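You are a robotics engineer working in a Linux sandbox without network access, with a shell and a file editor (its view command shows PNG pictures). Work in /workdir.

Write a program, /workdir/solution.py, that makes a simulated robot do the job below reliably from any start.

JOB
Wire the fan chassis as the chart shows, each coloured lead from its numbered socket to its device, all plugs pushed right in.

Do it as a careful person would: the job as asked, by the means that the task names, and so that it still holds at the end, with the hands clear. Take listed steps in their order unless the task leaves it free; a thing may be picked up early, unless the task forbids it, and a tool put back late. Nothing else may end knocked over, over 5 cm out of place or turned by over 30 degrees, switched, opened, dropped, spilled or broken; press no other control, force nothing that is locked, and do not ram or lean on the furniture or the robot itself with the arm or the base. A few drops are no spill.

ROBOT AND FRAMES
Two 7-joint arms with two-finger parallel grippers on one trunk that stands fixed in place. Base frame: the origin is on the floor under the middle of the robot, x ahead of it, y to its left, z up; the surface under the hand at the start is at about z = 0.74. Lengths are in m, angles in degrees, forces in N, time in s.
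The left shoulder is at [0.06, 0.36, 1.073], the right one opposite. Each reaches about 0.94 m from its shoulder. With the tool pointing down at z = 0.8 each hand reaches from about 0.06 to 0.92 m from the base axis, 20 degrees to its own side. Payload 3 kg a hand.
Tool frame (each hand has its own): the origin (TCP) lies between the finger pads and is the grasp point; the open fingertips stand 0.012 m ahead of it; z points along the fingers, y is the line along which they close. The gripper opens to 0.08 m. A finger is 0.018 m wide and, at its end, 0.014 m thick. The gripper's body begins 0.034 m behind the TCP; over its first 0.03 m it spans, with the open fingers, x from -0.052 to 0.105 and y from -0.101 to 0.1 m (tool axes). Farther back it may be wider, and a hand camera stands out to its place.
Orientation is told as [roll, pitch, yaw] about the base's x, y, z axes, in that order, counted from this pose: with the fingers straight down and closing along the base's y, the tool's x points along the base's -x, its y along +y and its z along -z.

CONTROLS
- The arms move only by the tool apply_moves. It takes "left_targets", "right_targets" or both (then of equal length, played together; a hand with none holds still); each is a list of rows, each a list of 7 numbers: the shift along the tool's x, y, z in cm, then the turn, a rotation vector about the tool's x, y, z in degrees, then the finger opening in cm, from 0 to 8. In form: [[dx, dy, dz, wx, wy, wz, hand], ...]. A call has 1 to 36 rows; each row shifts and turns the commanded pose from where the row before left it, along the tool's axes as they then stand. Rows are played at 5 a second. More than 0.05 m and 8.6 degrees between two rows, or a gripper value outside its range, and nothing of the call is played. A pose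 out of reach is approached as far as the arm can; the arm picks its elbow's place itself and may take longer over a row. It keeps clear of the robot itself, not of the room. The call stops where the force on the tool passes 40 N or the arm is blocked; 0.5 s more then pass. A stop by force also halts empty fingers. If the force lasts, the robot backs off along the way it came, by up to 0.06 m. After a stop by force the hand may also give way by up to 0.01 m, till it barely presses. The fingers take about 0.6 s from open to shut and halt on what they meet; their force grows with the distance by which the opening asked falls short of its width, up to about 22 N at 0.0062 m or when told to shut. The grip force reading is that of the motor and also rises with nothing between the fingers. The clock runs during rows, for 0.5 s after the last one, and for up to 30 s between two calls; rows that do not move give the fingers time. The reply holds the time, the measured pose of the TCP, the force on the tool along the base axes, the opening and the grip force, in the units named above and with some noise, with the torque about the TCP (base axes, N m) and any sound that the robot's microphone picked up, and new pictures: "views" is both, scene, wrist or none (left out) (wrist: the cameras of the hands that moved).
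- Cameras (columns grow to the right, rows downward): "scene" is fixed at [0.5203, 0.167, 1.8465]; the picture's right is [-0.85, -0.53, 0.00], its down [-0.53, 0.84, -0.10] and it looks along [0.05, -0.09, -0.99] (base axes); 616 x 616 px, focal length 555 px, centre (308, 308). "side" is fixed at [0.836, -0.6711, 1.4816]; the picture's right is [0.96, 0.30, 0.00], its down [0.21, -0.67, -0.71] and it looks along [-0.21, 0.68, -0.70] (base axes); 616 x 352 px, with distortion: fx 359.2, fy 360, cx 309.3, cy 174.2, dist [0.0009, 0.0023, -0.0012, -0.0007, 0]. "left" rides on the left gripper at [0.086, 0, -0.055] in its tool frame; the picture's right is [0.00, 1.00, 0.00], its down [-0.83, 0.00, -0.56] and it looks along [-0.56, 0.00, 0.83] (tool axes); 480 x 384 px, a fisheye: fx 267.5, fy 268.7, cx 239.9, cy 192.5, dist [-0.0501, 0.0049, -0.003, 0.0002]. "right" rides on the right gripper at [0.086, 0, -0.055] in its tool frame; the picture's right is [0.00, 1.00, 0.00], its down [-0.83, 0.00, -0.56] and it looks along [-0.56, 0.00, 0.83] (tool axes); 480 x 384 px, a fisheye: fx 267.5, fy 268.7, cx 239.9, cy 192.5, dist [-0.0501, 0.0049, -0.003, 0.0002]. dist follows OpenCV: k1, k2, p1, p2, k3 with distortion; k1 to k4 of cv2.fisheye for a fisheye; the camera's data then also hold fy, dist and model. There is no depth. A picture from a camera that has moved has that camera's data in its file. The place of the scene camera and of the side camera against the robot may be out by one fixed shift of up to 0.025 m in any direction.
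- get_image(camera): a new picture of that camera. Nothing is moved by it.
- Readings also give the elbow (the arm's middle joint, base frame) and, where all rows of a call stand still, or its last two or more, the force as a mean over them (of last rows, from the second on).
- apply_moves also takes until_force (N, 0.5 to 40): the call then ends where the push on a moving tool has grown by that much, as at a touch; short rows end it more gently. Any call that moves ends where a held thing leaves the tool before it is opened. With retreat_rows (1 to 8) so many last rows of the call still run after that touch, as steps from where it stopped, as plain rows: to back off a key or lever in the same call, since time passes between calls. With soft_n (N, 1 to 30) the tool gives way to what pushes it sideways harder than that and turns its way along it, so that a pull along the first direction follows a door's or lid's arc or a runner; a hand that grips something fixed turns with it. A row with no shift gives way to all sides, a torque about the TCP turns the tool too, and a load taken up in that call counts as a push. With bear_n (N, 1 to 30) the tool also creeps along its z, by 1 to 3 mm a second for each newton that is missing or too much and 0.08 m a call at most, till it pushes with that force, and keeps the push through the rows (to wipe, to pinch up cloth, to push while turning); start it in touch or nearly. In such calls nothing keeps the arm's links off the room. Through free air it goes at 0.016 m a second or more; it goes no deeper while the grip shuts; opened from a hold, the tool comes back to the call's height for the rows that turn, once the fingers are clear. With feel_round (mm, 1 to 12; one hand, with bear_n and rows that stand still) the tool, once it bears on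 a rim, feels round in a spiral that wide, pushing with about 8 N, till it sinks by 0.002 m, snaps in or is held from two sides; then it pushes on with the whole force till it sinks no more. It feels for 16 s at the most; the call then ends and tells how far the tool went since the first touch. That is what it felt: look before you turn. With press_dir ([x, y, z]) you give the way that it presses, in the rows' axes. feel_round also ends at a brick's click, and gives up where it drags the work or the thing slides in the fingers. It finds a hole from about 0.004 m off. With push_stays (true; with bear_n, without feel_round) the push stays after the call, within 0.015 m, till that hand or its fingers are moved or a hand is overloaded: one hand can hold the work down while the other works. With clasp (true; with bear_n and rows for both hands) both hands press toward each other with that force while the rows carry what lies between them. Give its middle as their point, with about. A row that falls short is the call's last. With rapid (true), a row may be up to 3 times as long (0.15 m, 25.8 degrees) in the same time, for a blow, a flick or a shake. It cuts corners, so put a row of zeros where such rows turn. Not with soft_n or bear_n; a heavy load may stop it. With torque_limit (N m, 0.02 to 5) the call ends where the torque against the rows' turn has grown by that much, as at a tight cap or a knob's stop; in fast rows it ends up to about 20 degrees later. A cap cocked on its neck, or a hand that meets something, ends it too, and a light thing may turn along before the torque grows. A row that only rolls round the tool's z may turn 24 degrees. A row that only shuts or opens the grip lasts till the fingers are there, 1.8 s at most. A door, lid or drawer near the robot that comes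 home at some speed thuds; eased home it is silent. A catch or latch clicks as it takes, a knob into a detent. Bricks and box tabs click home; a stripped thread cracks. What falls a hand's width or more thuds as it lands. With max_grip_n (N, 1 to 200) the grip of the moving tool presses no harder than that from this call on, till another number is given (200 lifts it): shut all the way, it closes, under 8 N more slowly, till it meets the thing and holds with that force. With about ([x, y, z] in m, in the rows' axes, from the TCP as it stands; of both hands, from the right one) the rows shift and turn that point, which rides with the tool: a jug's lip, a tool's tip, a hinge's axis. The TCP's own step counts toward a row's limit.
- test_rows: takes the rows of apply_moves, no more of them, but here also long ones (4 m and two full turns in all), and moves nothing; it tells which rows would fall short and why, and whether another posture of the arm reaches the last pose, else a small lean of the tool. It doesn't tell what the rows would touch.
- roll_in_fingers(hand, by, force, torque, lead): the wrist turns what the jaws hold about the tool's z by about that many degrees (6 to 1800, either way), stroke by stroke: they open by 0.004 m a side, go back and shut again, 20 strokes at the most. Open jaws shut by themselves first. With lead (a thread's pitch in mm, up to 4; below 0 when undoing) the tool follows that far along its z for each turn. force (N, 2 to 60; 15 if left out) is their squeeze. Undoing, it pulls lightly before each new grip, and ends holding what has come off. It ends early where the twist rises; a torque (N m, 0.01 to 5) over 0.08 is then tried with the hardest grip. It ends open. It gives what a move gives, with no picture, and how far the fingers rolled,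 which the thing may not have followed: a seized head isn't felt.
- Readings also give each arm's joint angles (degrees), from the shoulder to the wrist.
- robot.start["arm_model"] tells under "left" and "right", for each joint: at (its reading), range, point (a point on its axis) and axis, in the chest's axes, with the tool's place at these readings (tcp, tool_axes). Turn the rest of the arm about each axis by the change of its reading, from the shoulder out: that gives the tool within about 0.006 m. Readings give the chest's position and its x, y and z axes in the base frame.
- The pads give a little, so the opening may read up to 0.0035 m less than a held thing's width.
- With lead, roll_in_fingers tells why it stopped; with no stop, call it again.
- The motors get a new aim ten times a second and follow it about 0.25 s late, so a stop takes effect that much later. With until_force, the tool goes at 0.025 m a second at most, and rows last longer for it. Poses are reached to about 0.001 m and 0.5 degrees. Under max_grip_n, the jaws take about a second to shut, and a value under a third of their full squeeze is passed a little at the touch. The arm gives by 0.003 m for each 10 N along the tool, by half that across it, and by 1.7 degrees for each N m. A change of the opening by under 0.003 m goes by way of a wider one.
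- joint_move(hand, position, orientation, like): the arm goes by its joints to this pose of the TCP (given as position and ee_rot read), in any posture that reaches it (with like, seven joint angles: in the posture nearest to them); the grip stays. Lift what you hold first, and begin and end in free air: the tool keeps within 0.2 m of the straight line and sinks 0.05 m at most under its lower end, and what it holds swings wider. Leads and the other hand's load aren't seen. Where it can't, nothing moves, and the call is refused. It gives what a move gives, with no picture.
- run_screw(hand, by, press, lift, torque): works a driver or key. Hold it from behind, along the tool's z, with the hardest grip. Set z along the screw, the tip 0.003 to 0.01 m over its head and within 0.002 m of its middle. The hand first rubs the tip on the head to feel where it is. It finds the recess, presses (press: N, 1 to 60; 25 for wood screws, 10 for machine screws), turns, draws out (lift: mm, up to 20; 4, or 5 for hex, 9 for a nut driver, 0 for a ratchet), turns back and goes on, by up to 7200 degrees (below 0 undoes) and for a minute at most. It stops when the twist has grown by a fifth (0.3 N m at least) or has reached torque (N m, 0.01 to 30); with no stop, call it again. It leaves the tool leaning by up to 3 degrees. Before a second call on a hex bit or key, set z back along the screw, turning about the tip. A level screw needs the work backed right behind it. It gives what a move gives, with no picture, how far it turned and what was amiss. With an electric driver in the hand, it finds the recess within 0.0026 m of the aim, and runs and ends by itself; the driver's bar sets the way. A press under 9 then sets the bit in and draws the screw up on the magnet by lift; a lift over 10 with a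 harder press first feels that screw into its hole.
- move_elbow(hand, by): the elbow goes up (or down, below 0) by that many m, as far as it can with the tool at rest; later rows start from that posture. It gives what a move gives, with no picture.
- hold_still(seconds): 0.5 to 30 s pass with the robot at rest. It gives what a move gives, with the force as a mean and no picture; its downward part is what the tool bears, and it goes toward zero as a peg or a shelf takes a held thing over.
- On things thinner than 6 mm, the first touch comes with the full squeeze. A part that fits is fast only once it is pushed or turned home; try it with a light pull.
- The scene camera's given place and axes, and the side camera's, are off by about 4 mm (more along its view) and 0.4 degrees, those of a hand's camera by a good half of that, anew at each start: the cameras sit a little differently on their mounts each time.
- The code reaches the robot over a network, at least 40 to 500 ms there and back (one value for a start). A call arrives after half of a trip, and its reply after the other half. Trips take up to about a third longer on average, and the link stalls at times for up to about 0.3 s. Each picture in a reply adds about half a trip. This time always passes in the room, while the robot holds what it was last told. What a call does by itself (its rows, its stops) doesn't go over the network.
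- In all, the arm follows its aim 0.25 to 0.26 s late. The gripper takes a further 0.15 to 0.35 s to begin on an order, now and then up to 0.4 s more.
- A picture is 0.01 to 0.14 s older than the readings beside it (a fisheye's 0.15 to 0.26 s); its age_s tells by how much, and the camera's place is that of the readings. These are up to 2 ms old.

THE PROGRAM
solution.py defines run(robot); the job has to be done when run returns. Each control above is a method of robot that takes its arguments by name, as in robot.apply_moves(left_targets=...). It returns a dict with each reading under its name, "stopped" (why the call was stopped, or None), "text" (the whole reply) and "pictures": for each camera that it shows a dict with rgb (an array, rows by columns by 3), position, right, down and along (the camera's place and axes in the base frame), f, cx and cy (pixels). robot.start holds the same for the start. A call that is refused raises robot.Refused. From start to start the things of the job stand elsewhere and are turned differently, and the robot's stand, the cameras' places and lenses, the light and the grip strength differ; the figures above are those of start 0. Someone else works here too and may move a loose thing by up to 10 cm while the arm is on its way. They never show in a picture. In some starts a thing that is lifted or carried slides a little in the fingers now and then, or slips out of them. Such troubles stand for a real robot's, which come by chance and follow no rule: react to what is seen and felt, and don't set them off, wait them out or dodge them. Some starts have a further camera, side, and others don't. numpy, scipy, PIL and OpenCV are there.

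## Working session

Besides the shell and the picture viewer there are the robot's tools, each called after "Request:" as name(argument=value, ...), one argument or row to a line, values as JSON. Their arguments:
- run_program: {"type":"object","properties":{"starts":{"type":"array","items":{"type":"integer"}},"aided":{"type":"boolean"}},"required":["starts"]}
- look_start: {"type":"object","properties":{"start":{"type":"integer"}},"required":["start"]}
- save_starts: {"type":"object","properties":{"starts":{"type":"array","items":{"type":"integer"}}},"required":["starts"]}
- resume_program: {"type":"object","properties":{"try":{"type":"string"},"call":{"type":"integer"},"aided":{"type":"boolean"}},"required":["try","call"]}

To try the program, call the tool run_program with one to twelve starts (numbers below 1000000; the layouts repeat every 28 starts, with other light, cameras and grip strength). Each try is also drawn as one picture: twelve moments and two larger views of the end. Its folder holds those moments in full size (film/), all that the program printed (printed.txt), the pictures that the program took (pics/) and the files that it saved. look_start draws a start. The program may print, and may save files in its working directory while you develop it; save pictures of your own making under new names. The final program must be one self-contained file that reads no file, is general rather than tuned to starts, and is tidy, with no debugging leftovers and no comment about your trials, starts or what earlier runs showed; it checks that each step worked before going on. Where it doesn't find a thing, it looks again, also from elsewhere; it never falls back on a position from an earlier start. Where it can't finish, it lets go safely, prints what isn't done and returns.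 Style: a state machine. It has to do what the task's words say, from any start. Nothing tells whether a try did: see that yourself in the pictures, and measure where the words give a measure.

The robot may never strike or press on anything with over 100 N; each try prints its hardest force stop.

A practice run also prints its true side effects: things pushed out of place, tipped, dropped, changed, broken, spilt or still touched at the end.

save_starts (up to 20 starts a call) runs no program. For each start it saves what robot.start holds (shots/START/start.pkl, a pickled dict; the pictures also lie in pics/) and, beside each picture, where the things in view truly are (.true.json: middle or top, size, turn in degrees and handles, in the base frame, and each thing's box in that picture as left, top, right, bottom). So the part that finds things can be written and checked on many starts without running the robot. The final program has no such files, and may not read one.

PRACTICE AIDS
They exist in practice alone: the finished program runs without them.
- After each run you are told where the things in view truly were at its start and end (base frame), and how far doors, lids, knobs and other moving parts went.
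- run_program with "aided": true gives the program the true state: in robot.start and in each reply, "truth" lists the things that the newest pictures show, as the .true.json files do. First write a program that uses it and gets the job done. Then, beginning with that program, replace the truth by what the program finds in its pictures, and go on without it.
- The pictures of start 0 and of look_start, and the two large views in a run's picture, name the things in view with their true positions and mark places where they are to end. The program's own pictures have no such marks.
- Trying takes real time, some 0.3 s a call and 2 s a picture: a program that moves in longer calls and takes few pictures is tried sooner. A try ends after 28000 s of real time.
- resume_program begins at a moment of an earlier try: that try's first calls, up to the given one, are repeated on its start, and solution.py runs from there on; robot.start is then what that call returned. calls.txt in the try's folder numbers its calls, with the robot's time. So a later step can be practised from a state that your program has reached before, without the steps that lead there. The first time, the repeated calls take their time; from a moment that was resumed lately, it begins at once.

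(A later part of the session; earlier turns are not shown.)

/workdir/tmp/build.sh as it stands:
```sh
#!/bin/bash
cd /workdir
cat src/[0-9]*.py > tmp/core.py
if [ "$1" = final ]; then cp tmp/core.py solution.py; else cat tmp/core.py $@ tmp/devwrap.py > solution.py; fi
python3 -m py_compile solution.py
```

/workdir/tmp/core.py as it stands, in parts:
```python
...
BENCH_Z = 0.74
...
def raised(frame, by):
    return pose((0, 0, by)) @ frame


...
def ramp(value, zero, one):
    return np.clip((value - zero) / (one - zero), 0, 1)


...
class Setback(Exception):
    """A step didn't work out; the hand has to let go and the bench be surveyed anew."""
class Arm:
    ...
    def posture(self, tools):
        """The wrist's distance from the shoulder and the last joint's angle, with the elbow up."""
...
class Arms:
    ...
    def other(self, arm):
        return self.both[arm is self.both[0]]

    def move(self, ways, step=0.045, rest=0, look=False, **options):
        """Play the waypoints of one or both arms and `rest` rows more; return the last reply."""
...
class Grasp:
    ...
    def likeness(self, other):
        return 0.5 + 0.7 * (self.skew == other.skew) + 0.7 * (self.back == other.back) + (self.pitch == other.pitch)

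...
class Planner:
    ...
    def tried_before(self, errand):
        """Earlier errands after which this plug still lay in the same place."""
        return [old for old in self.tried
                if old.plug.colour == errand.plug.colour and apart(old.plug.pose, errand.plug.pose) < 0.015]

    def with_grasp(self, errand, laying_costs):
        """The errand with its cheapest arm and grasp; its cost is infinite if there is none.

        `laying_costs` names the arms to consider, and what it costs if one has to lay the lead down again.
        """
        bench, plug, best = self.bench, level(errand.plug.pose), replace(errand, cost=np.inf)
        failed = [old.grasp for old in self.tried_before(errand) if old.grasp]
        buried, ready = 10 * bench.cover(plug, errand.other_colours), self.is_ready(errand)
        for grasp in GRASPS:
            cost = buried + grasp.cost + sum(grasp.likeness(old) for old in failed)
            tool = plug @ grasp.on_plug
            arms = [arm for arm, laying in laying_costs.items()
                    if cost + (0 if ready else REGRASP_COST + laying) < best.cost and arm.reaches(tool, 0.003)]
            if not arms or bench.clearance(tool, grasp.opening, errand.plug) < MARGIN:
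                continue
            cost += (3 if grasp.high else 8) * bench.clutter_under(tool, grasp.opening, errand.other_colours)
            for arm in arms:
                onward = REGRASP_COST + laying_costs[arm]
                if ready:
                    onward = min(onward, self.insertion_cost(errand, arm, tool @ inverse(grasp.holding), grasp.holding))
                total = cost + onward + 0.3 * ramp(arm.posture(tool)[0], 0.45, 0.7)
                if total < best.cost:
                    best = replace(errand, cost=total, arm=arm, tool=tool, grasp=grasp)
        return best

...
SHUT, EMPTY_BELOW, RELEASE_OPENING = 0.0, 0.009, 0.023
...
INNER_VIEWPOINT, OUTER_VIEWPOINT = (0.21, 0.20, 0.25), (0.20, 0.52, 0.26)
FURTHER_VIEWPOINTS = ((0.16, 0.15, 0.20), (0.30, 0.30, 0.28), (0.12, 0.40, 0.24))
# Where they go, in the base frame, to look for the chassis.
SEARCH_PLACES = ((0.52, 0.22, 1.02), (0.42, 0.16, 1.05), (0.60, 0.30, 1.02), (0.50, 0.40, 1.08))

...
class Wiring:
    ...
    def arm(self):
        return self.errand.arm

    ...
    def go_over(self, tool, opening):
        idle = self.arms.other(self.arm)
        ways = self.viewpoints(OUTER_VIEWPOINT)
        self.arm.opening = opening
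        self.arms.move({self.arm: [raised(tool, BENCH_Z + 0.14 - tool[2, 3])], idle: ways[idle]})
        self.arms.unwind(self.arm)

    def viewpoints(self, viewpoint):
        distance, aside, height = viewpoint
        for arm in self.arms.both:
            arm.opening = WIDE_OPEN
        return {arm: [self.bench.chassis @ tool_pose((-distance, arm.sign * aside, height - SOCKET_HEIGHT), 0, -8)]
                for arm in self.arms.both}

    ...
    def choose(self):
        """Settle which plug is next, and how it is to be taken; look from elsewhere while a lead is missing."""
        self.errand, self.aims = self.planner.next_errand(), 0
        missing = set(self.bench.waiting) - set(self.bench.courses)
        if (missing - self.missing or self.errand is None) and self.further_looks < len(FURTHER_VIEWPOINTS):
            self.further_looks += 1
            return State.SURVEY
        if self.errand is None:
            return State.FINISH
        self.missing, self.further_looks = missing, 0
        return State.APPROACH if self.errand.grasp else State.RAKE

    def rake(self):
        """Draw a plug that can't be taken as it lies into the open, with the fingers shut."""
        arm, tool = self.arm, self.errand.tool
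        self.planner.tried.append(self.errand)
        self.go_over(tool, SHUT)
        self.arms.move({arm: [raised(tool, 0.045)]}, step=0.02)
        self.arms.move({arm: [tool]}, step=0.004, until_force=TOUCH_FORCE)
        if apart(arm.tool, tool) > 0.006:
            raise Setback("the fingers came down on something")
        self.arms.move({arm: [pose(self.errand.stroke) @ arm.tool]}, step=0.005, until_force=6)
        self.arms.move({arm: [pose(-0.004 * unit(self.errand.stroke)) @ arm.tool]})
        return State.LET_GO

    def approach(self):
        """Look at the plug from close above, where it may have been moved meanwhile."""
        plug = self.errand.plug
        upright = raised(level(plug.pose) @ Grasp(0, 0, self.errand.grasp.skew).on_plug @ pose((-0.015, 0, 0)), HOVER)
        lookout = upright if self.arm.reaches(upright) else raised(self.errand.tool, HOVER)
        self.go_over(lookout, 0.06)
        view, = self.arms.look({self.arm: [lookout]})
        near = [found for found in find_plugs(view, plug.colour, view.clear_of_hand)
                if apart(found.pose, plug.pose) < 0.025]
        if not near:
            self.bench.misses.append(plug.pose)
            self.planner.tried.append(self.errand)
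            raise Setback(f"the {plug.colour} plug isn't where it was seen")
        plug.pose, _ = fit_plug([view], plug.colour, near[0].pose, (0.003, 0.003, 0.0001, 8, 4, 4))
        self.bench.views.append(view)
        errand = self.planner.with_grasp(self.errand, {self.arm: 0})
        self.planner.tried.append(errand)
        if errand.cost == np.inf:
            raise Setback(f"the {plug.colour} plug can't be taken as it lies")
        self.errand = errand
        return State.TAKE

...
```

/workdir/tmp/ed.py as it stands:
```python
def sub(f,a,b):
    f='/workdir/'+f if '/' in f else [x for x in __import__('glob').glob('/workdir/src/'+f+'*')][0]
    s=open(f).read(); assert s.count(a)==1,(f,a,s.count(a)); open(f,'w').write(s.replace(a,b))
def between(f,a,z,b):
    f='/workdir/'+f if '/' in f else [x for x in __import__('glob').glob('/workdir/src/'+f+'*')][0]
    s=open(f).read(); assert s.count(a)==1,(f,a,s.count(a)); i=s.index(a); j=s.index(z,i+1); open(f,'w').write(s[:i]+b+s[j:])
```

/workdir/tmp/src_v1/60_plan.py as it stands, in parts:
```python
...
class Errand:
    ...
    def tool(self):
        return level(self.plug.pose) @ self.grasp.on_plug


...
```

```bash
cd /workdir; cat src/10_view.py src/20_chassis.py
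```

```text
# ---------------------------------------------------------------- hand cameras

class View:
    """A hand camera's fisheye picture, with the tool's pose and opening at that time."""

    def __init__(self, picture, tool, opening, mount):
        self.rgb = np.asarray(picture["rgb"], np.float32)
        self.grey = self.rgb.mean(2)
        self.tool, self.opening = tool, opening
        self.focal = np.array([picture["f"], picture["fy"]])
        self.centre = np.array([picture["cx"], picture["cy"]])
        self.lens = np.append(np.asarray(picture["dist"], float)[::-1], 1.0)
        self.mount_at(mount)

    def mount_at(self, mount):
        """Set the camera's pose in the tool's frame."""
        self.mount, self.pose = mount, self.tool @ mount
        self.place = self.pose[:3, 3]

    def project(self, points):
        local = (np.asarray(points, float) - self.place) @ self.pose[:3, :3]
        radius = np.maximum(np.hypot(local[..., 0], local[..., 1]), 1e-9)
        angle = np.minimum(np.arctan2(radius, local[..., 2]), 1.5)
        scale = angle * np.polyval(self.lens, angle * angle) / radius
        return local[..., :2] * scale[..., None] * self.focal + self.centre

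    @staticmethod
    def read(image, pixels):
        """Interpolate an image at a two-dimensional array of pixels."""
        return cv2.remap(image, pixels.astype(np.float32), None, cv2.INTER_LINEAR)

    def sample(self, image, points):
        return self.read(image, self.project(points))

    def blank_from(self, point):
        """Smear over the picture from a point's row downward."""
        row = int(np.clip(self.project(point)[1], 0, len(self.rgb) - 1))
        self.rgb[row:] = self.rgb[row]

    def silhouette(self, frame, boxes):
        """Mask of the pixels that boxes cover; they are cut in slices, since the lens bends them."""
        mask = np.zeros(self.grey.shape, np.uint8)
        for low, high in boxes:
            cuts = np.linspace(low[1], high[1], 2 + int((high[1] - low[1]) / 0.02))
            for span in zip(cuts, cuts[1:]):
                part = grid((low[0], high[0]), span, (low[2], high[2]))
                pixels = np.rint(self.project(transform(frame, part))).astype(np.int32)
                cv2.fillConvexPoly(mask, cv2.convexHull(pixels), 1)
        return mask > 0

    @cached_property
    def clear_of_hand(self):
        """Mask of the pixels inside the lens's circle that the hand itself doesn't cover."""
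        inner = self.opening / 2 - 0.001
        boxes = [[(-0.024, -0.105, -0.052), (0.024, 0.105, -0.032)]]
        for sign in (-1, 1):
            for outer, tip in ((0.016, 0.012), (0.028, -0.004)):
                near, far = sorted((sign * inner, sign * (inner + outer)))
                boxes.append([(-0.011, near, -0.036), (0.011, far, tip)])
        rows, columns = np.indices(self.grey.shape)
        in_lens = np.hypot(columns - self.centre[0], rows - self.centre[1]) < 1.03 * self.focal[0]
        return in_lens & ~self.silhouette(self.tool, boxes)

    def shows(self, points):
        return bool(self.sample(self.clear_of_hand.view(np.uint8), np.reshape(points, (1, -1, 3))).all())

    def rays(self, pixels):
        bent = (np.asarray(pixels, float) - self.centre) / self.focal
        radius = np.maximum(np.linalg.norm(bent, axis=-1, keepdims=True), 1e-9)
        angle = radius
        for _ in range(8):
            angle = radius / np.polyval(self.lens, angle * angle)
        return np.concatenate([bent * np.sin(angle) / radius, np.cos(angle)], -1) @ self.pose[:3, :3].T

    def at_height(self, pixels, z):
        rays = self.rays(pixels)
        return self.place + rays * (z - self.place[2]) / np.minimum(rays[..., 2:], -1e-3)

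    @cached_property
    def colours(self):
        """For each lead's colour, and for the green mat, how much each pixel looks like it."""
        return colour_maps(self.rgb)

    @cached_property
    def cables(self):
        """The same for cables. The thin white and black ones show by their brightness more than by their colour."""
        light = np.log(cv2.GaussianBlur(cv2.cvtColor(self.rgb, cv2.COLOR_RGB2GRAY), (0, 0), 0.6) + 8)
        maps = {colour: self.colours[colour] for colour in CHART}
        plain = ramp(cv2.dilate(maps["red"] + maps["blue"] + maps["yellow"], None), 0.6, 0.1)
        for colour, ridge in (("white", cv2.MORPH_TOPHAT), ("black", cv2.MORPH_BLACKHAT)):
            contrast = cv2.morphologyEx(light, ridge, cv2.getStructuringElement(cv2.MORPH_ELLIPSE, (11, 11)))
            maps[colour] = np.maximum(maps[colour], plain * ramp(contrast, 0.12, 0.35))
        maps["mat"] = np.clip(1 - sum(maps.values()), 0, 1)
        return maps


def colour_maps(rgb):
    red, green, blue = np.log(rgb + 8).transpose(2, 0, 1)
    light = np.log(rgb.mean(2) + 8)
    redness, blueness = red - green, blue - green
    on_mat = ((redness < -0.16) & (blueness < -0.04) & (blueness > -0.45)).astype(np.float32)

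    def around(image):
        """The mat's own value near each pixel, which follows shadows and colour casts."""
        small = [cv2.resize(a, None, fx=0.25, fy=0.25, interpolation=cv2.INTER_AREA)
                 for a in (image * on_mat, on_mat)]
        total, share = (cv2.GaussianBlur(a, (0, 0), 4) + 0.01 * a.mean() + 1e-9 for a in small)
        return cv2.resize(total / share, image.shape[::-1])

    lighter = light - around(light)
    greenness = redness / np.minimum(around(redness), -0.2)
    neutral = ramp(greenness, 0.7, 0.3) * ramp(redness, 0.4, 0.2) * ramp(blueness, 0.3, 0.15)
    maps = {"red": ramp(redness, 0.15, 0.55) * ramp(blueness, -0.6, -0.35),
            "blue": ramp(blueness, 0.0, 0.3) * ramp(blue - red, 0.25, 0.5),
            "yellow": ramp(blueness, -0.4, -0.8) * ramp(redness, 0.6, 0.4) * ramp(redness, -0.25, -0.05),
            "white": neutral * ramp(blueness, -0.5, -0.25) * ramp(lighter, 0.15, 0.4),
            "black": neutral * ramp(blueness, -0.4, -0.2) * ramp(lighter, 0.25, 0.05)}
    maps["mat"] = np.clip(1 - sum(maps.values()), 0, 1)
    return {name: image.astype(np.float32) for name, image in maps.items()}


@dataclass
class Edges:
    """Points on a model's edges and where one picture shows these edges."""
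    view: View
    points: np.ndarray
    pixels: np.ndarray
    normals: np.ndarray
    weights: np.ndarray

    def misfit(self, frame):
        seen = self.view.project(transform(frame, self.points))
        return ((seen - self.pixels) * self.normals).sum(1)


def find_edges(view, frame, model, strength, reach, image):
    """Search across a model's edges, up to `reach` pixels to either side.

    `model` holds points, their edges' directions and a direction to the edges' outer side.
    `strength` turns the image's profiles (inside to outside, in half pixels) into edge strengths.
    """
    points, along, outward = model
    pixels, ahead, outside = (view.project(transform(frame, points + 1e-4 * step))
                              for step in (0, along, outward))
    normals = unit(ahead - pixels)[:, ::-1] * (1, -1)
    normals *= np.sign(((outside - pixels) * normals).sum(1))[:, None]
    steps = np.arange(-reach - 3, reach + 3.1, 0.5)
    profiles = view.read(image, pixels[:, None] + steps[:, None] * normals[:, None])
    strengths = strength(profiles)
    best = 6 + np.argmax((strengths * np.exp(-0.5 * (steps / reach) ** 2))[:, 6:-6], 1)
    before, top, after = (strengths[np.arange(len(best)), best + k] for k in (-1, 0, 1))
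    offsets = steps[best] + 0.5 * peak_offset(before, top, after)
    in_picture = (profiles.sum(2) > 0).all(1)
    return Edges(view, points, pixels + offsets[:, None] * normals, normals,
                 ramp(top, 1.0, 6.0) * in_picture)


def slope(profiles):
    """Change per pixel along profiles that are sampled in half pixels."""
    return 2 * ndimage.gaussian_filter1d(profiles, 1.2, axis=1, order=1)


def edge_model(segments, count):
    """Spread points over segments given as (start, end, outward direction)."""
    start, end, outward = np.asarray(segments, float).transpose(1, 0, 2)
    shares = (np.arange(count) + 1) / (count + 1)
    points = start[:, None] + shares[:, None] * (end - start)[:, None]
    return points.reshape(-1, 3), np.repeat(unit(end - start), count, 0), np.repeat(outward, count, 0)


PAD_BACK, PAD_END, PAD_TOP = 0.0094, 0.0100, -0.0050


def find_finger_edges(view, reach):
    """The outlines of the dark finger pads, which tie the camera to the tool."""
    segments = []
    for sign in (-1, 1):
        face, back, shank = (sign * (view.opening / 2 + y) for y in (0, PAD_BACK, 0.0083))
        x = FINGER_HALF_WIDTH
        segments += [((x, back, PAD_TOP), (x, back, PAD_END), (0, sign, 0)),
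                     ((x, face, PAD_END), (x, back, PAD_END), (0, 0, 1)),
                     ((x, shank, PAD_TOP), (-x, shank, PAD_TOP), (0, sign, 0))]
    return find_edges(view, view.tool, edge_model(segments, 7),
                      lambda profiles: slope(profiles.mean(2)), reach, view.rgb)


def calibrate_on_fingers(view):
    """Correct where a view's camera sits on the hand; tell whether the fingers showed clearly enough."""
    given, shift = view.mount, np.zeros(3)

    def misfit(shift):
        view.mount_at(given @ pose(shift))
        return np.append(edges.weights * edges.misfit(view.tool), shift / 0.01)

    for reach in (14, 10, 6, 3):
        edges = find_finger_edges(view, reach)
        shift = least_squares(misfit, shift, x_scale=0.001, loss="soft_l1", f_scale=0.3).x
        view.mount_at(given @ pose(shift))
    clear = np.mean((np.abs(edges.misfit(view.tool)) < 0.8) & (edges.weights > 0.5)) > 0.6
    if not clear:
        view.mount_at(given)
    return clear


# ---------------------------------------------------------------- finding the chassis

# The chassis's front as rectangles: middle y, width, middle z, height, brightness.
FRONT = ([(0.240, 0.056, 0.001, 0.050, 0.9), (0.148, 0.082, 0.001, 0.050, 0.8),
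          (0.000, 0.190, 0.001, 0.050, 0.3), (-0.138, 0.044, 0.001, 0.050, 0.9),
          (-0.193, 0.044, 0.001, 0.050, 0.1), (-0.266, 0.056, 0.001, 0.050, 0.9)]
         + [(SOCKETS[name], 0.021, 0.0, 0.015, 0.9) for name in "12345"]
         + [(SOCKETS["LAMP"], 0.0132, 0.0, 0.0092, 0.6)]
         + [(y, 0.012, 0.0, 0.008, 0.1) for y in SOCKETS.values()])
MARK_PIXEL = 0.00025


def front_brightness(points):
    """The expected brightness at points of the chassis's front; NaN between the devices."""
    brightness = np.full(points.shape[:-1], np.nan, np.float32)
    for y, width, z, height, value in FRONT:
        brightness[(np.abs(points[..., 1] - y) < width / 2)
                   & (np.abs(points[..., 2] - z) < height / 2)] = value
    return brightness


def front_patch(middle, half_size):
    """A fine raster of points on the chassis's front."""
    across, up = (np.arange(-n, n + 1) * MARK_PIXEL for n in np.rint(np.divide(half_size, MARK_PIXEL)))
    return middle + grid([0], across, up).reshape(len(across), len(up), 3)


def lamp_candidates(view):
    hue, saturation, value = cv2.cvtColor(view.rgb / 255, cv2.COLOR_RGB2HSV).transpose(2, 0, 1)
    orange = (hue > 15) & (hue < 41) & (saturation > 0.45) & (value > 0.2)
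    orange = cv2.morphologyEx(orange.astype(np.uint8), cv2.MORPH_OPEN, np.ones((4, 4), np.uint8))
    _, _, stats, middles = cv2.connectedComponentsWithStats(orange)
    for index in 1 + np.argsort(-stats[1:, cv2.CC_STAT_AREA])[:3]:
        place = view.at_height(middles[index], BENCH_Z + SOCKET_HEIGHT + 0.040)
        size = np.sqrt(stats[index, cv2.CC_STAT_AREA]) * np.linalg.norm(place - view.place) / view.focal[0]
        if 0.012 < size < 0.05:
            yield place


def find_chassis(views):
    """The chassis's rough pose: near an orange lamp, where its front matches the pictures best."""
    points = grid([0], np.arange(-0.292, 0.27, 0.004), [-0.016, -0.006, 0.0, 0.006])
    points = points[np.isfinite(front_brightness(points))]
    expected = front_brightness(points)
    images = [np.dstack([np.log(cv2.GaussianBlur(view.grey, (0, 0), 0.8) + 20),
                         view.clear_of_hand]).astype(np.float32) for view in views]
    lamp = CHASSIS_BOXES[2].mean(0) * (1, 1, 0)

    def best_of(options):
        frames = [pose((x, y, BENCH_Z + SOCKET_HEIGHT), yaw) @ pose(-lamp) for x, y, yaw in options]
        placed = np.array([transform(frame, points) for frame in frames])
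        scores, counts = 0, 0
        for view, image in zip(views, images):
            seen, weights = view.sample(image, placed).transpose(2, 0, 1)
            count = weights.sum(1, keepdims=True) + 1e-6
            a, b = (weights * (x - (weights * x).sum(1, keepdims=True) / count) for x in (seen, expected))
            scores += count[:, 0] * (a * b).sum(1) / np.sqrt((a * a).sum(1) * (b * b).sum(1) + 1e-6)
            counts += count[:, 0]
        scores = scores / np.maximum(counts, 0.6 * len(points))
        best = int(np.argmax(scores))
        return scores[best], options[best], frames[best]

    wide, fine = np.linspace(-0.012, 0.012, 5), np.linspace(-1, 1, 7)
    found = [best_of((*place[:2], 0) + grid(wide, wide, np.arange(-30, 31, 2.5)))
             for view in views for place in lamp_candidates(view)]
    if not found:
        return None
    score, option, frame = max(found, key=lambda item: item[0])
    for shift, turn in ((0.009, 2.0), (0.003, 0.75)):
        score, option, frame = best_of(option + grid(fine * shift, fine * shift, fine * turn))
    return frame if score > 0.65 else None


def picture_blur(view, patch):
    """The picture's blur along the two axes of a raster, in steps of that raster."""
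    pixels = view.project(patch[(0, 1, 0), (0, 0, 1)])
    return 0.7 / np.linalg.norm(pixels[1:] - pixels[0], axis=1)


@dataclass
class Mark:
    """A patch of the chassis's front that is easy to find again."""
    middle: np.ndarray
    half_size: tuple
    template: np.ndarray
    blur: np.ndarray
    seen_along: np.ndarray = None

    def find(self, view, chassis, reach, likeness=0.87):
        """How far from its place on the chassis's front the view shows the mark, or None."""
        sight = unit(self.middle - transform(inverse(chassis), view.place))
        unfamiliar = self.seen_along is not None and sight @ self.seen_along < 0.98
        if sight[0] < 0.4 or unfamiliar or not view.shows([transform(chassis, self.middle)]):
            return None
        patch = transform(chassis, front_patch(self.middle, np.add(self.half_size, reach)))
        match = cv2.matchTemplate(ndimage.gaussian_filter(view.sample(view.grey, patch), self.blur),
                                  ndimage.gaussian_filter(self.template, picture_blur(view, patch)),
                                  cv2.TM_CCOEFF_NORMED)
        i, j = np.unravel_index(np.argmax(match), match.shape)
        if match[i, j] < likeness or not (0 < i < match.shape[0] - 1 and 0 < j < match.shape[1] - 1):
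            return None
        return MARK_PIXEL * np.array([0, i + peak_offset(*match[i - 1:i + 2, j]) - match.shape[0] // 2,
                                      j + peak_offset(*match[i, j - 1:j + 2]) - match.shape[1] // 2])


def socket_mark(name, half_size=(0.014, 0.009)):
    """A socket as drawn. Seen from above, the dark of its hole lies a little low."""
    middle = np.array([0, SOCKETS[name], 0.0])
    return Mark(middle - (0, 0, 0.0015), half_size, front_brightness(front_patch(middle, half_size)), np.ones(2))


def label_marks(view, chassis):
    """The lettering over the sockets as one view shows it; it stays in sight when plugs fill these."""
    for y in SOCKETS.values():
        middle, half_size = np.array([0, y, 0.017]), (0.012, 0.007)
        patch = transform(chassis, front_patch(middle, half_size))
        if view.shows(patch):
            yield Mark(middle, half_size, view.sample(view.grey, patch), picture_blur(view, patch),
                       unit(middle - transform(inverse(chassis), view.place)))


def refine_chassis(views, chassis, marks, reach):
    """The chassis's pose from its marks and the number of marks that agree with it."""
    sightings = [(view, mark.middle, view.project(transform(chassis, mark.middle + shift)))
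                 for view in views for mark in marks if (shift := mark.find(view, chassis, reach)) is not None]
    if not sightings:
        return chassis, 0
    doubt = reach * np.array([1, 1, 100])

    def placed(change):
        return chassis @ pose((*change[:2], 0), change[2])

    def errors(change):
        frame = placed(change)
        return np.array([view.project(transform(frame, point)) - pixel for view, point, pixel in sightings])

    change = least_squares(lambda c: np.append(errors(c), 0.3 * c / doubt), np.zeros(3),
                           x_scale=doubt, loss="soft_l1", f_scale=0.7).x
    return placed(change), int((np.linalg.norm(errors(change), axis=1) < 2.5).sum())
```

```bash
cd /workdir; cat src/30_plugs.py src/50_bench.py
```

```text
# ---------------------------------------------------------------- finding plugs

@dataclass(eq=False)
class Plug:
    colour: str
    pose: np.ndarray
    score: float
    views: list = field(default_factory=list)


# Where a plug's own colour, its pale nose and its surroundings are looked for.
ON_BODY = grid(np.linspace(-0.0095, 0.0095, 4), (-0.0045, 0, 0.0045), [0.005])
ON_NOSE = grid((0.0175, 0.020), (-0.002, 0.002), [0.003])
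ON_CABLE = grid((-0.016, -0.021, -0.027, -0.033), [0], [0])
BESIDE_PLUG = np.vstack([grid((-0.008, 0.0, 0.008), (-0.014, 0.014), [0]),
                         grid([-0.024], (-0.008, 0.008), [0]),
                         grid([0.020], (-0.011, 0.011), [0.002]),
                         grid((0.027, 0.032), [0], [0.002])])
ACROSS_NOSE = grid(np.linspace(0.006, 0.028, 12), (-0.011, 0.011), (0.006, 0.018))
AROUND_PLUG = grid(np.linspace(-0.03, 0.03, 13), np.linspace(-0.024, 0.024, 13), [-0.003])


def match_plug(view, colour, place, yaws, reach):
    """The best match of a level plug within reach of a place."""
    own, pale = view.colours[colour], view.colours["white"]
    turn = (yaws[1] - yaws[0]) / 2
    for _ in range(2):
        shifts = np.linspace(-reach, reach, 7)
        options = grid(place[0] + shifts, place[1] + shifts, yaws)
        turns = Rotation.from_euler("z", options[:, 2:], degrees=True).as_matrix()
        middles = np.column_stack([options[:, :2], np.full(len(options), place[2])])

        def share(image, points):
            return view.sample(image, middles[:, None] + points @ turns.transpose(0, 2, 1)).mean(1)

        scores = (0.45 * share(own, ON_BODY) + 0.3 * share(pale, ON_NOSE) + 0.25 * share(own, ON_CABLE)
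                  - 0.6 * share(own, BESIDE_PLUG) - 0.2 * share(pale, BESIDE_PLUG[-4:]))
        best = int(np.argmax(scores))
        place, yaw = middles[best], options[best, 2]
        yaws, reach = yaw + np.linspace(-turn, turn, 5), reach / 3
    return Plug(colour, pose(place, yaw), float(scores[best]), [view])


def find_plugs(view, colour, allowed):
    """All plugs of one colour whose body shows in the allowed pixels, the best first."""
    thickness = cv2.distanceTransform(((view.colours[colour] > 0.5) & allowed).astype(np.uint8),
                                      cv2.DIST_L2, 5)
    thickness = cv2.GaussianBlur(thickness, (0, 0), 1.0)
    pixels = np.argwhere((thickness > 1.6) & (thickness >= ndimage.maximum_filter(thickness, 5)))[:, ::-1]
    places = view.at_height(pixels, BENCH_Z + PLUG_BODY[1, 2])
    distances = np.linalg.norm(places - view.place, axis=1)
    radii = thickness[pixels[:, 1], pixels[:, 0]] * distances / view.focal[0]
    tried, plugs = [], []
    for index in np.argsort(-radii):
        place = places[index]
        if (0.0036 < radii[index] < 0.014 and distances[index] < min(0.6, 2.6 * (view.place[2] - BENCH_Z))
                and all(np.linalg.norm(place - other) > 0.008 for other in tried) and len(tried) < 12):
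            tried.append(place)
            plugs.append(match_plug(view, colour, place, np.arange(0, 360, 12), 0.0075))
    return distinct([plug for plug in plugs if plug.score > 0.55], lambda plug: plug.score)


def distinct(plugs, rank):
    """Merge the sightings of the same plug into the one that ranks highest."""
    kept = []
    for plug in sorted(plugs, key=rank, reverse=True):
        same = next((other for other in kept if apart(plug.pose, other.pose) < 0.014), None)
        if same is None:
            kept.append(plug)
        elif same.colour == plug.colour and apart(plug.pose, same.pose) < 0.007:
            same.views += [view for view in plug.views if view not in same.views]
    return kept


def box_outline(box, eye):
    """The edges of a box that form its outline seen from a point, as segments."""
    segments = []
    for along in range(3):
        across = [axis for axis in range(3) if axis != along]
        for ends in itertools.product((0, 1), repeat=2):
            signs = 2 * np.array(ends) - 1
            facing = signs * (eye[across] - box[ends, across]) > 0
            if facing.sum() == 1:
                segment = np.array([box[0], box[1], np.zeros(3)])
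                segment[:2, across], segment[2, across] = box[ends, across], signs
                segments.append(segment)
    return segments


def hidden_by(box, points, eye):
    """Which points a box hides from the eye."""
    with np.errstate(divide="ignore", invalid="ignore"):
        crossings = (np.asarray(box)[:, None] - points) / (eye - points)
    return np.maximum(crossings.min(0).max(1), 0) < crossings.max(0).min(1)


def find_plug_edges(view, colour, frame, reach):
    """The outlines of a plug's body and nose near a guess of its pose."""
    eye = transform(inverse(frame), view.place)
    rounding = np.array([[0.0002], [-0.0002]])
    sleeve = [(-0.045, -0.005, -0.005), (-0.012, 0.005, 0.005)]
    found = []
    for box, hiding, name, count in ((PLUG_BODY, (PLUG_NOSE - 4 * rounding, sleeve), colour, 7),
                                     (PLUG_NOSE, (PLUG_BODY - 4 * rounding,), "white", 4)):
        model = edge_model(box_outline(box + rounding, eye), count)
        shown = ~np.any([hidden_by(other, model[0], eye) for other in hiding], 0)
        if shown.any():
            image = np.dstack([view.rgb, view.colours[name]])
            found.append(find_edges(view, frame, [part[shown] for part in model], colour_end, reach, image))
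    return found


def colour_end(profiles):
    """Edge strength where a colour, the profiles' fourth channel, gives way to another."""
    own = ndimage.uniform_filter1d(profiles[..., 3], 4, axis=1)
    ending = np.clip(np.roll(own, 3, 1) - np.roll(own, -4, 1), 0, 1)
    return np.sqrt(np.linalg.norm(slope(profiles[..., :3]), axis=2)) * 3 * ramp(ending, 0.1, 0.6)


def fit_plug(views, colour, guess, doubt, reaches=(0.003, 0.0015, 0.001)):
    """Fit a plug's outline. `doubt` is how far the guess may be off in x, y, z, yaw, pitch, roll.

    Returns the pose and the share of the outline that the pictures confirm.
    """
    doubt, change = np.asarray(doubt, float), np.zeros(6)

    def placed(change):
        return guess @ pose(change[:3] * doubt[:3], *(change[3:] * doubt[3:]))

    def misfit(change):
        frame = placed(change)
        return np.concatenate([edges.misfit(frame) for edges in found])

    for reach in reaches:
        frame = placed(change)
        found = [edges for view in views for edges in find_plug_edges(
            view, colour, frame, max(2, round(reach * view.focal[0] / apart(frame, view.pose))))]
        weights = np.concatenate([edges.weights for edges in found])
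        errors = misfit(change)
        rates = np.column_stack([(misfit(change + step) - errors) / 0.01 for step in 0.01 * np.eye(6)])
        step = np.zeros(6)
        for tolerance in (4.0, 2.0, 1.0, 0.7, 0.5, 0.5):
            trust = weights / (1 + ((errors + rates @ step) / tolerance) ** 2) / 0.5 ** 2
            step = -np.linalg.solve(rates.T * trust @ rates + np.eye(6), rates.T * trust @ errors + change)
        change = change + step
    return placed(change), float(np.mean((np.abs(misfit(change)) < 1.0) & (weights > 0.3)))


# The edges of a held plug's left half that the hand's camera sees: start and end in mm, the way
# outward, and whether the outer side is the paler (1) or the darker one (-1).
RIMS = {"lower rear": ((-11.6, 4.0, -5.6), (-11.6, 6.8, -5.6), (0, 0, -1), 0),
        "upper rear": ((-11.6, 4.0, 5.6), (-11.6, 6.8, 5.6), (0, 0, 1), 0),
        "upright rear": ((-11.6, 7.2, -5.5), (-11.6, 7.2, 2.0), (0, 1, 0), 0),
        "upper side": ((-10.0, 7.2, 5.6), (11.0, 7.2, 5.6), (0, 1, 0), 0),
        "shoulder": ((11.6, 5.5, 5.6), (11.6, 6.8, 5.6), (0, 0, 1), 0),
        "nose root": ((11.6, 0.0, 5.6), (11.6, 4.0, 5.6), (0, 0, 1), 1),
        "nose tip": ((21.7, 0.0, 2.8), (21.7, 4.0, 2.8), (0, 0, 1), -1)}


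def rim_strength(view, frame, rim, mirror, offsets):
    """A rim's middle, its normal in the picture, and how much of an edge shows at offsets along that."""
    start, end, outward, contrast = RIMS[rim]
    points = 0.001 * np.linspace(start, end, 7)[1:-1] * (1, mirror, 1)
    pixels = view.project(transform(frame, points))
    normal = unit(pixels[-1] - pixels[0])[::-1] * (1, -1)
    beyond = view.project(transform(frame, points[2] + np.multiply(outward, (1e-4, 1e-4 * mirror, 1e-4))))
    normal *= np.sign((beyond - pixels[2]) @ normal)
    profile = view.read(view.rgb, pixels[:, None] + offsets[:, None] * normal).mean(0, keepdims=True)
    change = np.maximum(contrast * slope(profile.min(2)), 0) if contrast else np.sqrt((slope(profile) ** 2).mean(2))
    if rim == "upper rear":
        change = 2 * ndimage.gaussian_filter1d(change, 2.5)
    peakedness = change / (ndimage.maximum_filter1d(change, 7) + 1e-6)
    return points[2], normal, (peakedness * change / (change + 8))[0]


def fit_held_plug(view, colour, guess, headroom):
    """Fit a plug that is flat between the pads; it may have slid and pivoted, but hardly sits over `headroom` higher.

    Returns its pose and the share of its edges that the picture confirms.
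    """
    offsets = np.arange(-26, 26.1, 0.5)
    doubt = np.array([0.002, 0.0004, 0.0007, 4.0])
    widest = np.array([0.007, 0.0006, 0.005, 10.0])

    def placed(change):
        return guess @ pose(change[:3], pitch=change[3])

    def improve(change, span):
        frame = placed(change)
        fine, coarse = np.linspace(-span, span, 21), np.linspace(-span, span, 3)
        steps = grid(fine, coarse, fine, fine[::2])
        nose_hidden = hidden_by(PLUG_BODY, np.array([(0.021, 0, 0.003)]), transform(inverse(frame), view.place))[0]
        nudged = [frame] + [placed(change + nudge) for nudge in np.diag(widest / 100)]
        support = []
        for rim, mirror in itertools.product(RIMS, (-1, 1)):
            if "nose" in rim and nose_hidden or rim == "nose root" and colour == "white":
                rim = "shoulder"
            middle, normal, strength = rim_strength(view, frame, rim, mirror, offsets)
            seen = view.project([transform(each, middle) for each in nudged]) @ normal
            support.append(np.interp(100 * steps @ (seen[1:] - seen[0]), offsets, strength))
        changes = change + steps * widest
        scores = (np.sum(support, 0) - 0.25 * np.log1p((changes / doubt) ** 2).sum(1)
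                  - (np.maximum(changes[:, 2] - headroom, 0) / 0.001) ** 2)
        best = int(np.argmax(scores))
        return scores[best], changes[best], np.mean(np.array(support)[:, best] > 0.3)

    rough = [improve(np.array([0, 0, 0, pitch]), 1.0)[1] for pitch in (-20, 0, 20)]
    _, change, share = max((improve(change, 0.25) for change in rough), key=lambda fit: fit[0])
    return placed(change), float(share)


# ---------------------------------------------------------------- what lies on the bench

SEATED = -PLUG_BODY[1, 0]   # a plug's x in the chassis frame when it is right in
FAR_END = pose((-LEAD_SPAN, 0, 0), 180)   # one plug of a straight lead in the frame of the other
HAND_POINTS = np.vstack([
    grid((-0.016, 0, 0.016), np.linspace(-0.096, 0.096, 33), [-0.035]),   # body, lower side
    grid((-0.026, 0.026), np.linspace(-0.104, 0.104, 21), [-0.046]),      # body, flanks
    grid((-0.052, -0.040), (-0.018, 0, 0.018), [-0.044]),                 # block on its front
    grid((0.072, 0.086, 0.100), (-0.018, 0, 0.018), [-0.050])])           # camera


@cache
def finger_points(opening):
    """Points of both fingers in the tool's frame; the first 18 lie on their tips."""
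    levels = ((FINGER_TIP, FINGER_THICKNESS), (0.004, 0.015), (-0.006, 0.021), (-0.020, 0.027))
    return np.vstack([grid(np.linspace(-FINGER_HALF_WIDTH, FINGER_HALF_WIDTH, 3),
                           sign * (opening / 2 + np.linspace(0, thickness, 3)), [z])
                      for z, thickness in levels for sign in (-1, 1)])


def find_bench_edge(views, chassis):
    """The x of the bench's edge: the clearest line across that the pictures show in front of the chassis."""
    xs, ys = chassis[0, 3] - np.arange(0.17, 0.40, 0.002), chassis[1, 3] + np.linspace(-0.4, 0.4, 41)
    points = grid(xs, ys, [BENCH_Z]).reshape(len(xs), len(ys), 3)
    steps = seen = 0
    for view in views:
        colours = np.log(view.sample(cv2.GaussianBlur(view.rgb, (0, 0), 0.8), points) + 8)
        clear = view.sample(view.clear_of_hand.view(np.uint8), points)
        clear = clear[4:] & clear[:-4]
        steps += (clear & (np.linalg.norm(colours[4:] - colours[:-4], axis=2) > 0.09)).sum(1)
        seen += clear.sum(1)
    return xs[2 + np.argmax(steps / np.maximum(seen, 20) + xs[2:-2])]


class BenchMap:
    """The bench seen from above, each place taken from the nearest view that shows it."""
    CELL = 0.0015

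    def __init__(self, views, near, far):
        xs, ys = np.arange(near, far, self.CELL), np.arange(-0.95, 0.95, self.CELL)
        shape = len(xs), len(ys)
        self.points = grid(xs, ys, [BENCH_Z + CABLE_THICKNESS]).reshape(*shape, 3)
        self.cables = {name: np.zeros(shape, np.float32) for name in (*CHART, "mat")}
        rgb, nearest = np.zeros((*shape, 3), np.float32), np.full(shape, np.inf)
        for view in views:
            pixels, distances = view.project(self.points), np.linalg.norm(self.points - view.place, axis=2)
            better = (view.read(view.clear_of_hand.view(np.uint8), pixels) > 0) & (distances < nearest)
            nearest[better], rgb[better] = distances[better], view.read(view.rgb, pixels)[better]
            for name, image in self.cables.items():
                image[better] = view.read(view.cables[name], pixels)[better]
        self.shades = cv2.cvtColor(rgb, cv2.COLOR_RGB2YCrCb) * (1, 0.5, 0.5)

    def cells(self, places):
        cells = np.rint((places[..., :2] - self.points[0, 0, :2]) / self.CELL).astype(int)
        return tuple(np.moveaxis(np.clip(cells, 0, np.subtract(self.points.shape[:2], 1)), -1, 0))

    def trace(self, colour, ends):
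        """The course of a cable: the way from end to end that keeps best to its colour."""
        detours = sum(np.linalg.norm(self.points - end, axis=2) for end in ends)
        near = detours < max(LEAD_SPAN + 0.04, detours.min() + 0.02)
        toll = cv2.GaussianBlur(11 - 10 * self.cables[colour] + 5 * self.cables["mat"], (0, 0), 1.3)[near]
        points = self.points[near]
        tree = KDTree(points)
        a, b = tree.query_pairs(1.5 * self.CELL, output_type="ndarray").T
        costs = (toll[a] + toll[b]) * np.linalg.norm(points[a] - points[b], axis=1)
        first, last = tree.query(ends)[1]
        _, before = dijkstra(sparse.coo_array((costs, (a, b)), (len(points),) * 2), False, first, True)
        course = [last]
        while before[course[-1]] >= 0:
            course.append(before[course[-1]])
        return points[course]

    def hidden_length(self, course, other):
        """Along how much of a cable's course the map shows another cable instead."""
        gaps = [KDTree(b).query(a)[0] for a, b in ((course, other), (other, course))]
        own, foreign = (np.median(self.shades[self.cells(points[np.argsort(np.abs(gap - 0.012))[:16]])], 0)
                        for points, gap in zip((course, other), gaps))
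        seen, contrast = self.shades[self.cells(course[gaps[0] < 0.005])], foreign - own
        return self.CELL * ramp((seen - own) @ contrast / (contrast @ contrast + 1), 0.4, 0.7).sum()

    def room(self, course):
        """Maps of the distance from anything but one lead, and from anything bulky or unseen."""
        own = np.ones(self.points.shape[:2], np.uint8)
        own[self.cells(course)] = 0
        free = (cv2.GaussianBlur(self.cables["mat"], (0, 0), 1.0) > 0.5) | (self.distance_inside(own) < 0.025)
        bulky = self.distance_inside(~free) > 0.014
        return self.distance_inside(free), self.distance_inside(~bulky) - 0.014

    def distance_inside(self, mask):
        return self.CELL * cv2.distanceTransform(mask.astype(np.uint8), cv2.DIST_L2, 5)


class Bench:
    """What the pictures have shown of the chassis and the plugs."""

    def __init__(self):
        self.chassis = None
        self.sockets = [socket_mark(name) for name in SOCKETS]
        self.labels = []
        self.views = []
        self.loose = []
        self.inserted = {}
        self.misses = []
        self.courses = {}
        self.edge = self.map = None

    def local(self, frame):
        return inverse(self.chassis) @ frame

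    def behind_chassis(self, frame):
        x, y, _ = self.local(frame)[:3, 3]
        return x > (0.1 if abs(y) < 0.35 else 0.25)

    def in_socket(self, name, out=0.0):
        """The pose of a plug that is `out` short of being right in."""
        return self.chassis @ pose((SEATED - out, SOCKETS[name], 0))

    def lying(self, distance, y, yaw):
        """The pose of a plug on the bench, at a distance from the chassis's front."""
        return self.chassis @ pose((-distance, y, PLUG_BODY[1, 2] - SOCKET_HEIGHT), yaw)

    def free_sockets(self, colour):
        return [name for name in CHART[colour] if name not in self.inserted]

    @property
    def waiting(self):
        return [colour for colour in CHART if self.free_sockets(colour)]

    def begun(self, colour):
        return len(self.free_sockets(colour)) == 1

    def track_chassis(self, views, guess, needed, reach=0.007):
        """Find the chassis near a guess; tell whether enough of its marks agree."""
        frame, count = refine_chassis(views, guess, self.sockets + self.labels, reach)
        if count >= needed:
            self.chassis = frame
        return count >= needed

    def locate_chassis(self, views):
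        if self.chassis is not None and self.track_chassis(views, self.chassis, 6):
            return True
        rough = find_chassis(views)
        return (rough is not None and self.track_chassis(views, rough, 4, reach=0.016)
                and self.track_chassis(views, self.chassis, 4))

    def survey(self, views):
        """Find the loose plugs anew, as many of each colour as sockets wait for."""
        self.labels = self.labels or [mark for view in views for mark in label_marks(view, self.chassis)]
        self.views = views
        self.edge = self.edge or find_bench_edge(views, self.chassis)
        self.map = BenchMap(views, self.edge + 0.01, self.chassis[0, 3] + 0.3)
        fixed = [*CHASSIS_BOXES, *(PLUG_HULL + (SEATED, SOCKETS[name], 0) for name in self.inserted)]
        sightings = []
        for view in views:
            allowed = view.clear_of_hand & ~view.silhouette(self.chassis, fixed)
            sightings += [plug for colour in self.waiting for plug in find_plugs(view, colour, allowed)
                          if plug.pose[0, 3] > self.edge - 0.005 and not self.behind_chassis(plug.pose)]
        plugs = distinct(sightings, lambda plug: plug.score - apart(plug.pose, plug.views[0].pose))
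        for plug in plugs:
            plug.pose, share = fit_plug(plug.views, plug.colour, plug.pose, (0.003, 0.003, 0.0005, 8, 2, 2))
            plug.score += share - 0.4 * sum(apart(plug.pose, place) < 0.015 for place in self.misses)
            plug.views.clear()
        plugs.sort(key=lambda plug: -plug.score)
        self.loose, self.courses = [], {}
        for colour in self.waiting:
            self.find_lead(colour, [plug for plug in plugs if plug.colour == colour][:5])

    def find_lead(self, colour, plugs):
        """Of all that look like a lead's plugs, keep the likeliest ones that a cable joins."""
        inserted, options = self.plugs(colour), []
        for chosen in [[plug] for plug in plugs] + [*itertools.combinations(plugs, 2)] * (not inserted):
            ends = [plug.pose[:3, 3] for plug in (*chosen, *inserted)] + [transform(chosen[0].pose, (-LEAD_SPAN, 0, 0))]
            if np.linalg.norm(ends[0] - ends[1]) < LEAD_SPAN + 0.04:
                course = self.map.trace(colour, ends[:2])
                length = self.map.CELL * self.map.cables[colour][self.map.cells(course)].sum()
                options.append((sum(plug.score - 1 for plug in chosen) + 8 * min(length, 0.25), chosen, course))
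        if options:
            _, chosen, self.courses[colour] = max(options, key=lambda option: option[0])
            self.loose += chosen

    def plugs(self, colour):
        return [plug for plug in (*self.loose, *self.inserted.values()) if plug.colour == colour]

    def laid_out(self, colour, spot):
        """Note that a lead now lies straight behind a plug in the given spot; return that plug."""
        ends = [Plug(colour, spot @ end, 1.0) for end in (pose(), FAR_END)]
        self.loose = [plug for plug in self.loose if plug.colour != colour] + ends
        return ends[0]

    def other_end(self, plug):
        """Where a lead's other plug is; if it wasn't seen, straight behind this one."""
        return next((other.pose[:3, 3] for other in self.plugs(plug.colour) if other is not plug),
                    transform(plug.pose, (-LEAD_SPAN, 0, 0)))

    def on_top_of(self, colour):
        """The leads that lie across a lead, each with a weight from 0 to 1 for how clearly that shows."""
        lengths = {other: self.map.hidden_length(self.courses[colour], course)
                   for other, course in self.courses.items() if other != colour}
        return {other: length / (length + 0.004) for other, length in lengths.items() if length > 0.002}

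    def intrusion(self, points, colour):
        """How deep points lie in the space that a lead needs to be laid out and plugged in."""
        socket, device = (SOCKETS[name] for name in CHART[colour])
        right, left = sorted(socket + np.sign(device - socket) * np.array([-0.05, LEAD_SPAN + 0.03]))
        return -box_distance(transform(inverse(self.chassis), points)[..., :2], np.array([(-0.19, right), (0, left)]))

    def stands_out(self, name, views):
        """How far a plug is out of its socket, or None if the nearest view shows no such plug there."""
        colour, seated = self.inserted[name].colour, self.in_socket(name)
        view = min(views, key=lambda view: apart(view.pose, seated))
        guesses = [self.in_socket(name, out) for out in (0, 0.004, 0.008)]
        if max(view.sample(view.colours[colour], transform(guess, ON_BODY)[None]).mean() for guess in guesses) < 0.4:
            return None
        frame, _ = max((fit_plug([view], colour, guess, (0.003, 0.002, 1e-4, 1, 1, 1)) for guess in guesses),
                       key=lambda fit: fit[1])
        return SEATED - self.local(frame)[0, 3]

    def clearance(self, tool, opening, target=None):
        """How far the hand stays from the chassis, the bench and all plugs but the target."""
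        body = transform(tool, HAND_POINTS)
        points = np.vstack([body, transform(tool, finger_points(opening))])
        local = transform(inverse(self.chassis), points)
        gaps = [body[:, 2].min() - BENCH_Z - 2 * CABLE_THICKNESS]
        gaps += [box_distance(local, box).min() for box in CHASSIS_BOXES]
        gaps += [box_distance(transform(inverse(plug.pose), points), PLUG_HULL).min()
                 for plug in (*self.loose, *self.inserted.values())
                 if plug is not target and apart(plug.pose, tool) < 0.14]
        return min(gaps)

    def clutter(self, points, colours):
        """How much the nearest view shows at these points, or in a loop above them, of leads that can reach there."""
        colours = [colour for colour in colours if LEAD_SPAN + 0.05 > np.min(
            sum(np.linalg.norm(points - plug.pose[:3, 3], axis=1) for plug in self.plugs(colour)))]
        for view in sorted(self.views, key=lambda view: np.linalg.norm(view.place - points[0])):
            pixels = view.project(points + grid([0], [0], (0, 0.014, 0.026))[:, None])
            if view.read(view.clear_of_hand.view(np.uint8), pixels[:1]).all():
                return sum(view.read(view.colours[colour], pixels[:1] if self.free_sockets(colour) else pixels)
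                           .max(0).mean() for colour in colours)
        return 0.3

    def cover(self, plug, colours):
        """The same for a plug's body and for where a cable over its nose would show."""
        return 0.6 * self.clutter(transform(plug, ON_BODY), colours) + self.clutter(transform(plug, ACROSS_NOSE), colours)

    def clutter_under(self, tool, opening, colours):
        """The same for the places where the fingertips come down."""
        tips = transform(tool, finger_points(opening)[:18])
        tips[:, 2] = BENCH_Z + CABLE_THICKNESS
        return self.clutter(tips, colours)
```

```bash
cd /workdir; cat > tmp/e17.py <<'EOF'
from ed import *
sub('70','''        idle = self.arms.other(self.arm)
        ways = self.viewpoints(OUTER_VIEWPOINT)
        self.arm.opening = opening
        self.arms.move({self.arm: [raised(tool, BENCH_Z + 0.14 - tool[2, 3])], idle: ways[idle]})
''','''        """Bring the working hand over a pose, and the other one well out of its way."""
        idle = self.arms.other(self.arm)
        parked, = self.viewpoints(OUTER_VIEWPOINT)[idle]
        parked[1, 3] = idle.sign * max(idle.sign * parked[1, 3], PARKED_ASIDE)
        self.arm.opening = opening
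        self.arms.move({self.arm: [raised(tool, BENCH_Z + 0.14 - tool[2, 3])], idle: [parked]})
''')
sub('70','''# Where they go, in the base frame, to look for the chassis.
''','''PARKED_ASIDE = 0.60   # the idle hand's least distance from the robot's middle
# Where the hands go, in the base frame, to look for the chassis.
''')
sub('70','''        self.missing, self.further_looks = missing, 0
''','''        self.missing, self.further_looks = missing, 0
        self.planner.tried.append(self.errand)
''')
sub('70','''        self.planner.tried.append(self.errand)
        self.go_over(tool, SHUT)
''','''        self.go_over(tool, SHUT)
''')
sub('70','''            self.planner.tried.append(self.errand)
            raise Setback(f"the {plug.colour} plug isn't''','''            raise Setback(f"the {plug.colour} plug isn't''')
sub('70','''        self.planner.tried.append(errand)
        if errand.cost == np.inf:
            raise Setback(f"the {plug.colour} plug can't be taken as it lies")
        self.errand = errand
''','''        if errand.cost == np.inf:
            raise Setback(f"the {plug.colour} plug can't be taken as it lies")
        self.errand = self.planner.tried[-1] = errand
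''')
sub('60','''        failed = [old.grasp for old in self.tried_before(errand) if old.grasp]
''','''        failed = [old for old in self.tried_before(errand) if old.grasp]
''')
sub('60','''sum(grasp.likeness(old) for old in failed)''','''sum(grasp.likeness(old.grasp) for old in failed)''')
sub('60','''                total = cost + onward + 0.3 * ramp(arm.posture(tool)[0], 0.45, 0.7)
                if total < best.cost:
                    best = replace(errand, cost=total, arm=arm, tool=tool, grasp=grasp)''','''                total = (cost + onward + 0.3 * ramp(arm.posture(tool)[0], 0.45, 0.7)
                         + 0.3 * sum(old.arm is arm for old in failed) ** 2)
                if total < best.cost:
                    best = replace(errand, cost=total, arm=arm, tool=tool, grasp=grasp)''')
EOF
python3 tmp/e17.py && tmp/build.sh tmp/trace.py && echo ok; cat tmp/devwrap.py; cat tmp/o.sh; df -h /workdir | tail -1; du -sh runs
```

```text
ok

# ---- development recorder ----
import pickle as _pk, io as _io, sys as _sys, traceback as _tb
class _Rec:
    def __init__(s, robot):
        s._r=robot; s.start=robot.start; s.Refused=robot.Refused; s.log=[]; s._put('start',{},robot.start)
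    def _put(s,name,kw,r):
        d={k:v for k,v in r.items() if k!='pictures'}
        d['pictures']={c:{**{k:v for k,v in p.items() if k!='rgb'},'png':0} for c,p in (r.get('pictures') or {}).items()}
        s.log.append((name,kw,d))
    def __getattr__(s,name):
        f=getattr(s._r,name)
        def g(**kw):
            r=f(**kw); s._put(name,kw,r); return r
        return g
_run=run
def run(robot):
    global print, _REC
    rec=_REC=_Rec(robot); out=[]
    import builtins
    def print(*a,**k):
        out.append('[%d] '%(len(rec.log)-1)+' '.join(str(x) for x in a))
    np.set_printoptions(precision=4,suppress=True,linewidth=200)
    try:
        _run(rec)
    except Exception:
        out.append(_tb.format_exc()); builtins.print('CRASH')
    finally:
        open('log.txt','w').write('\n'.join(out)+'\n')
        for _,_,d in rec.log:
            for p in d['pictures'].values(): p.pop('png')
        _pk.dump(rec.log,open('rec.pkl','wb'))
        import resource; builtins.print('\n'.join(l for l in out[-3:] if 'finish' not in l and 'enter' not in l)[-400:],'%d MB'%(resource.getrusage(resource.RUSAGE_SELF).ru_maxrss/1024))
#!/bin/bash
# only the odd lines of runs' logs
for d in /workdir/runs/$1; do echo "== $(basename $d) rounds $(grep -c ' survey ' $d/log.txt)"; python3 - $d <<'PY'
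import sys,re
for l in open(sys.argv[1]+'/log.txt'):
    l=l.rstrip(); odd=re.search('Setback|FORCESTOP|REACH|UNSEEN|put_back|rake|regrip|pop|thud|search|Not done|Error|push_home',l) or ' enter ' in l and 'snap' not in l
    m=re.search(r' (take|aim) w (\S+) tip (\S+) p (\S+) sh (\S+)',l)
    if m and (not 13.3<float(m[2])<14.9 or float(m[5])>=0 and (float(m[5])<0.7 or float(m[4])>22)): odd=1
    if odd: print(re.sub(r' err .*t\d+|\(\d+\)| F -?[01],-?[01],-?[01]','',l)[:130])
PY
done
/dev/vda        252G  2.9G   79G   4% /
1.2G	runs
```

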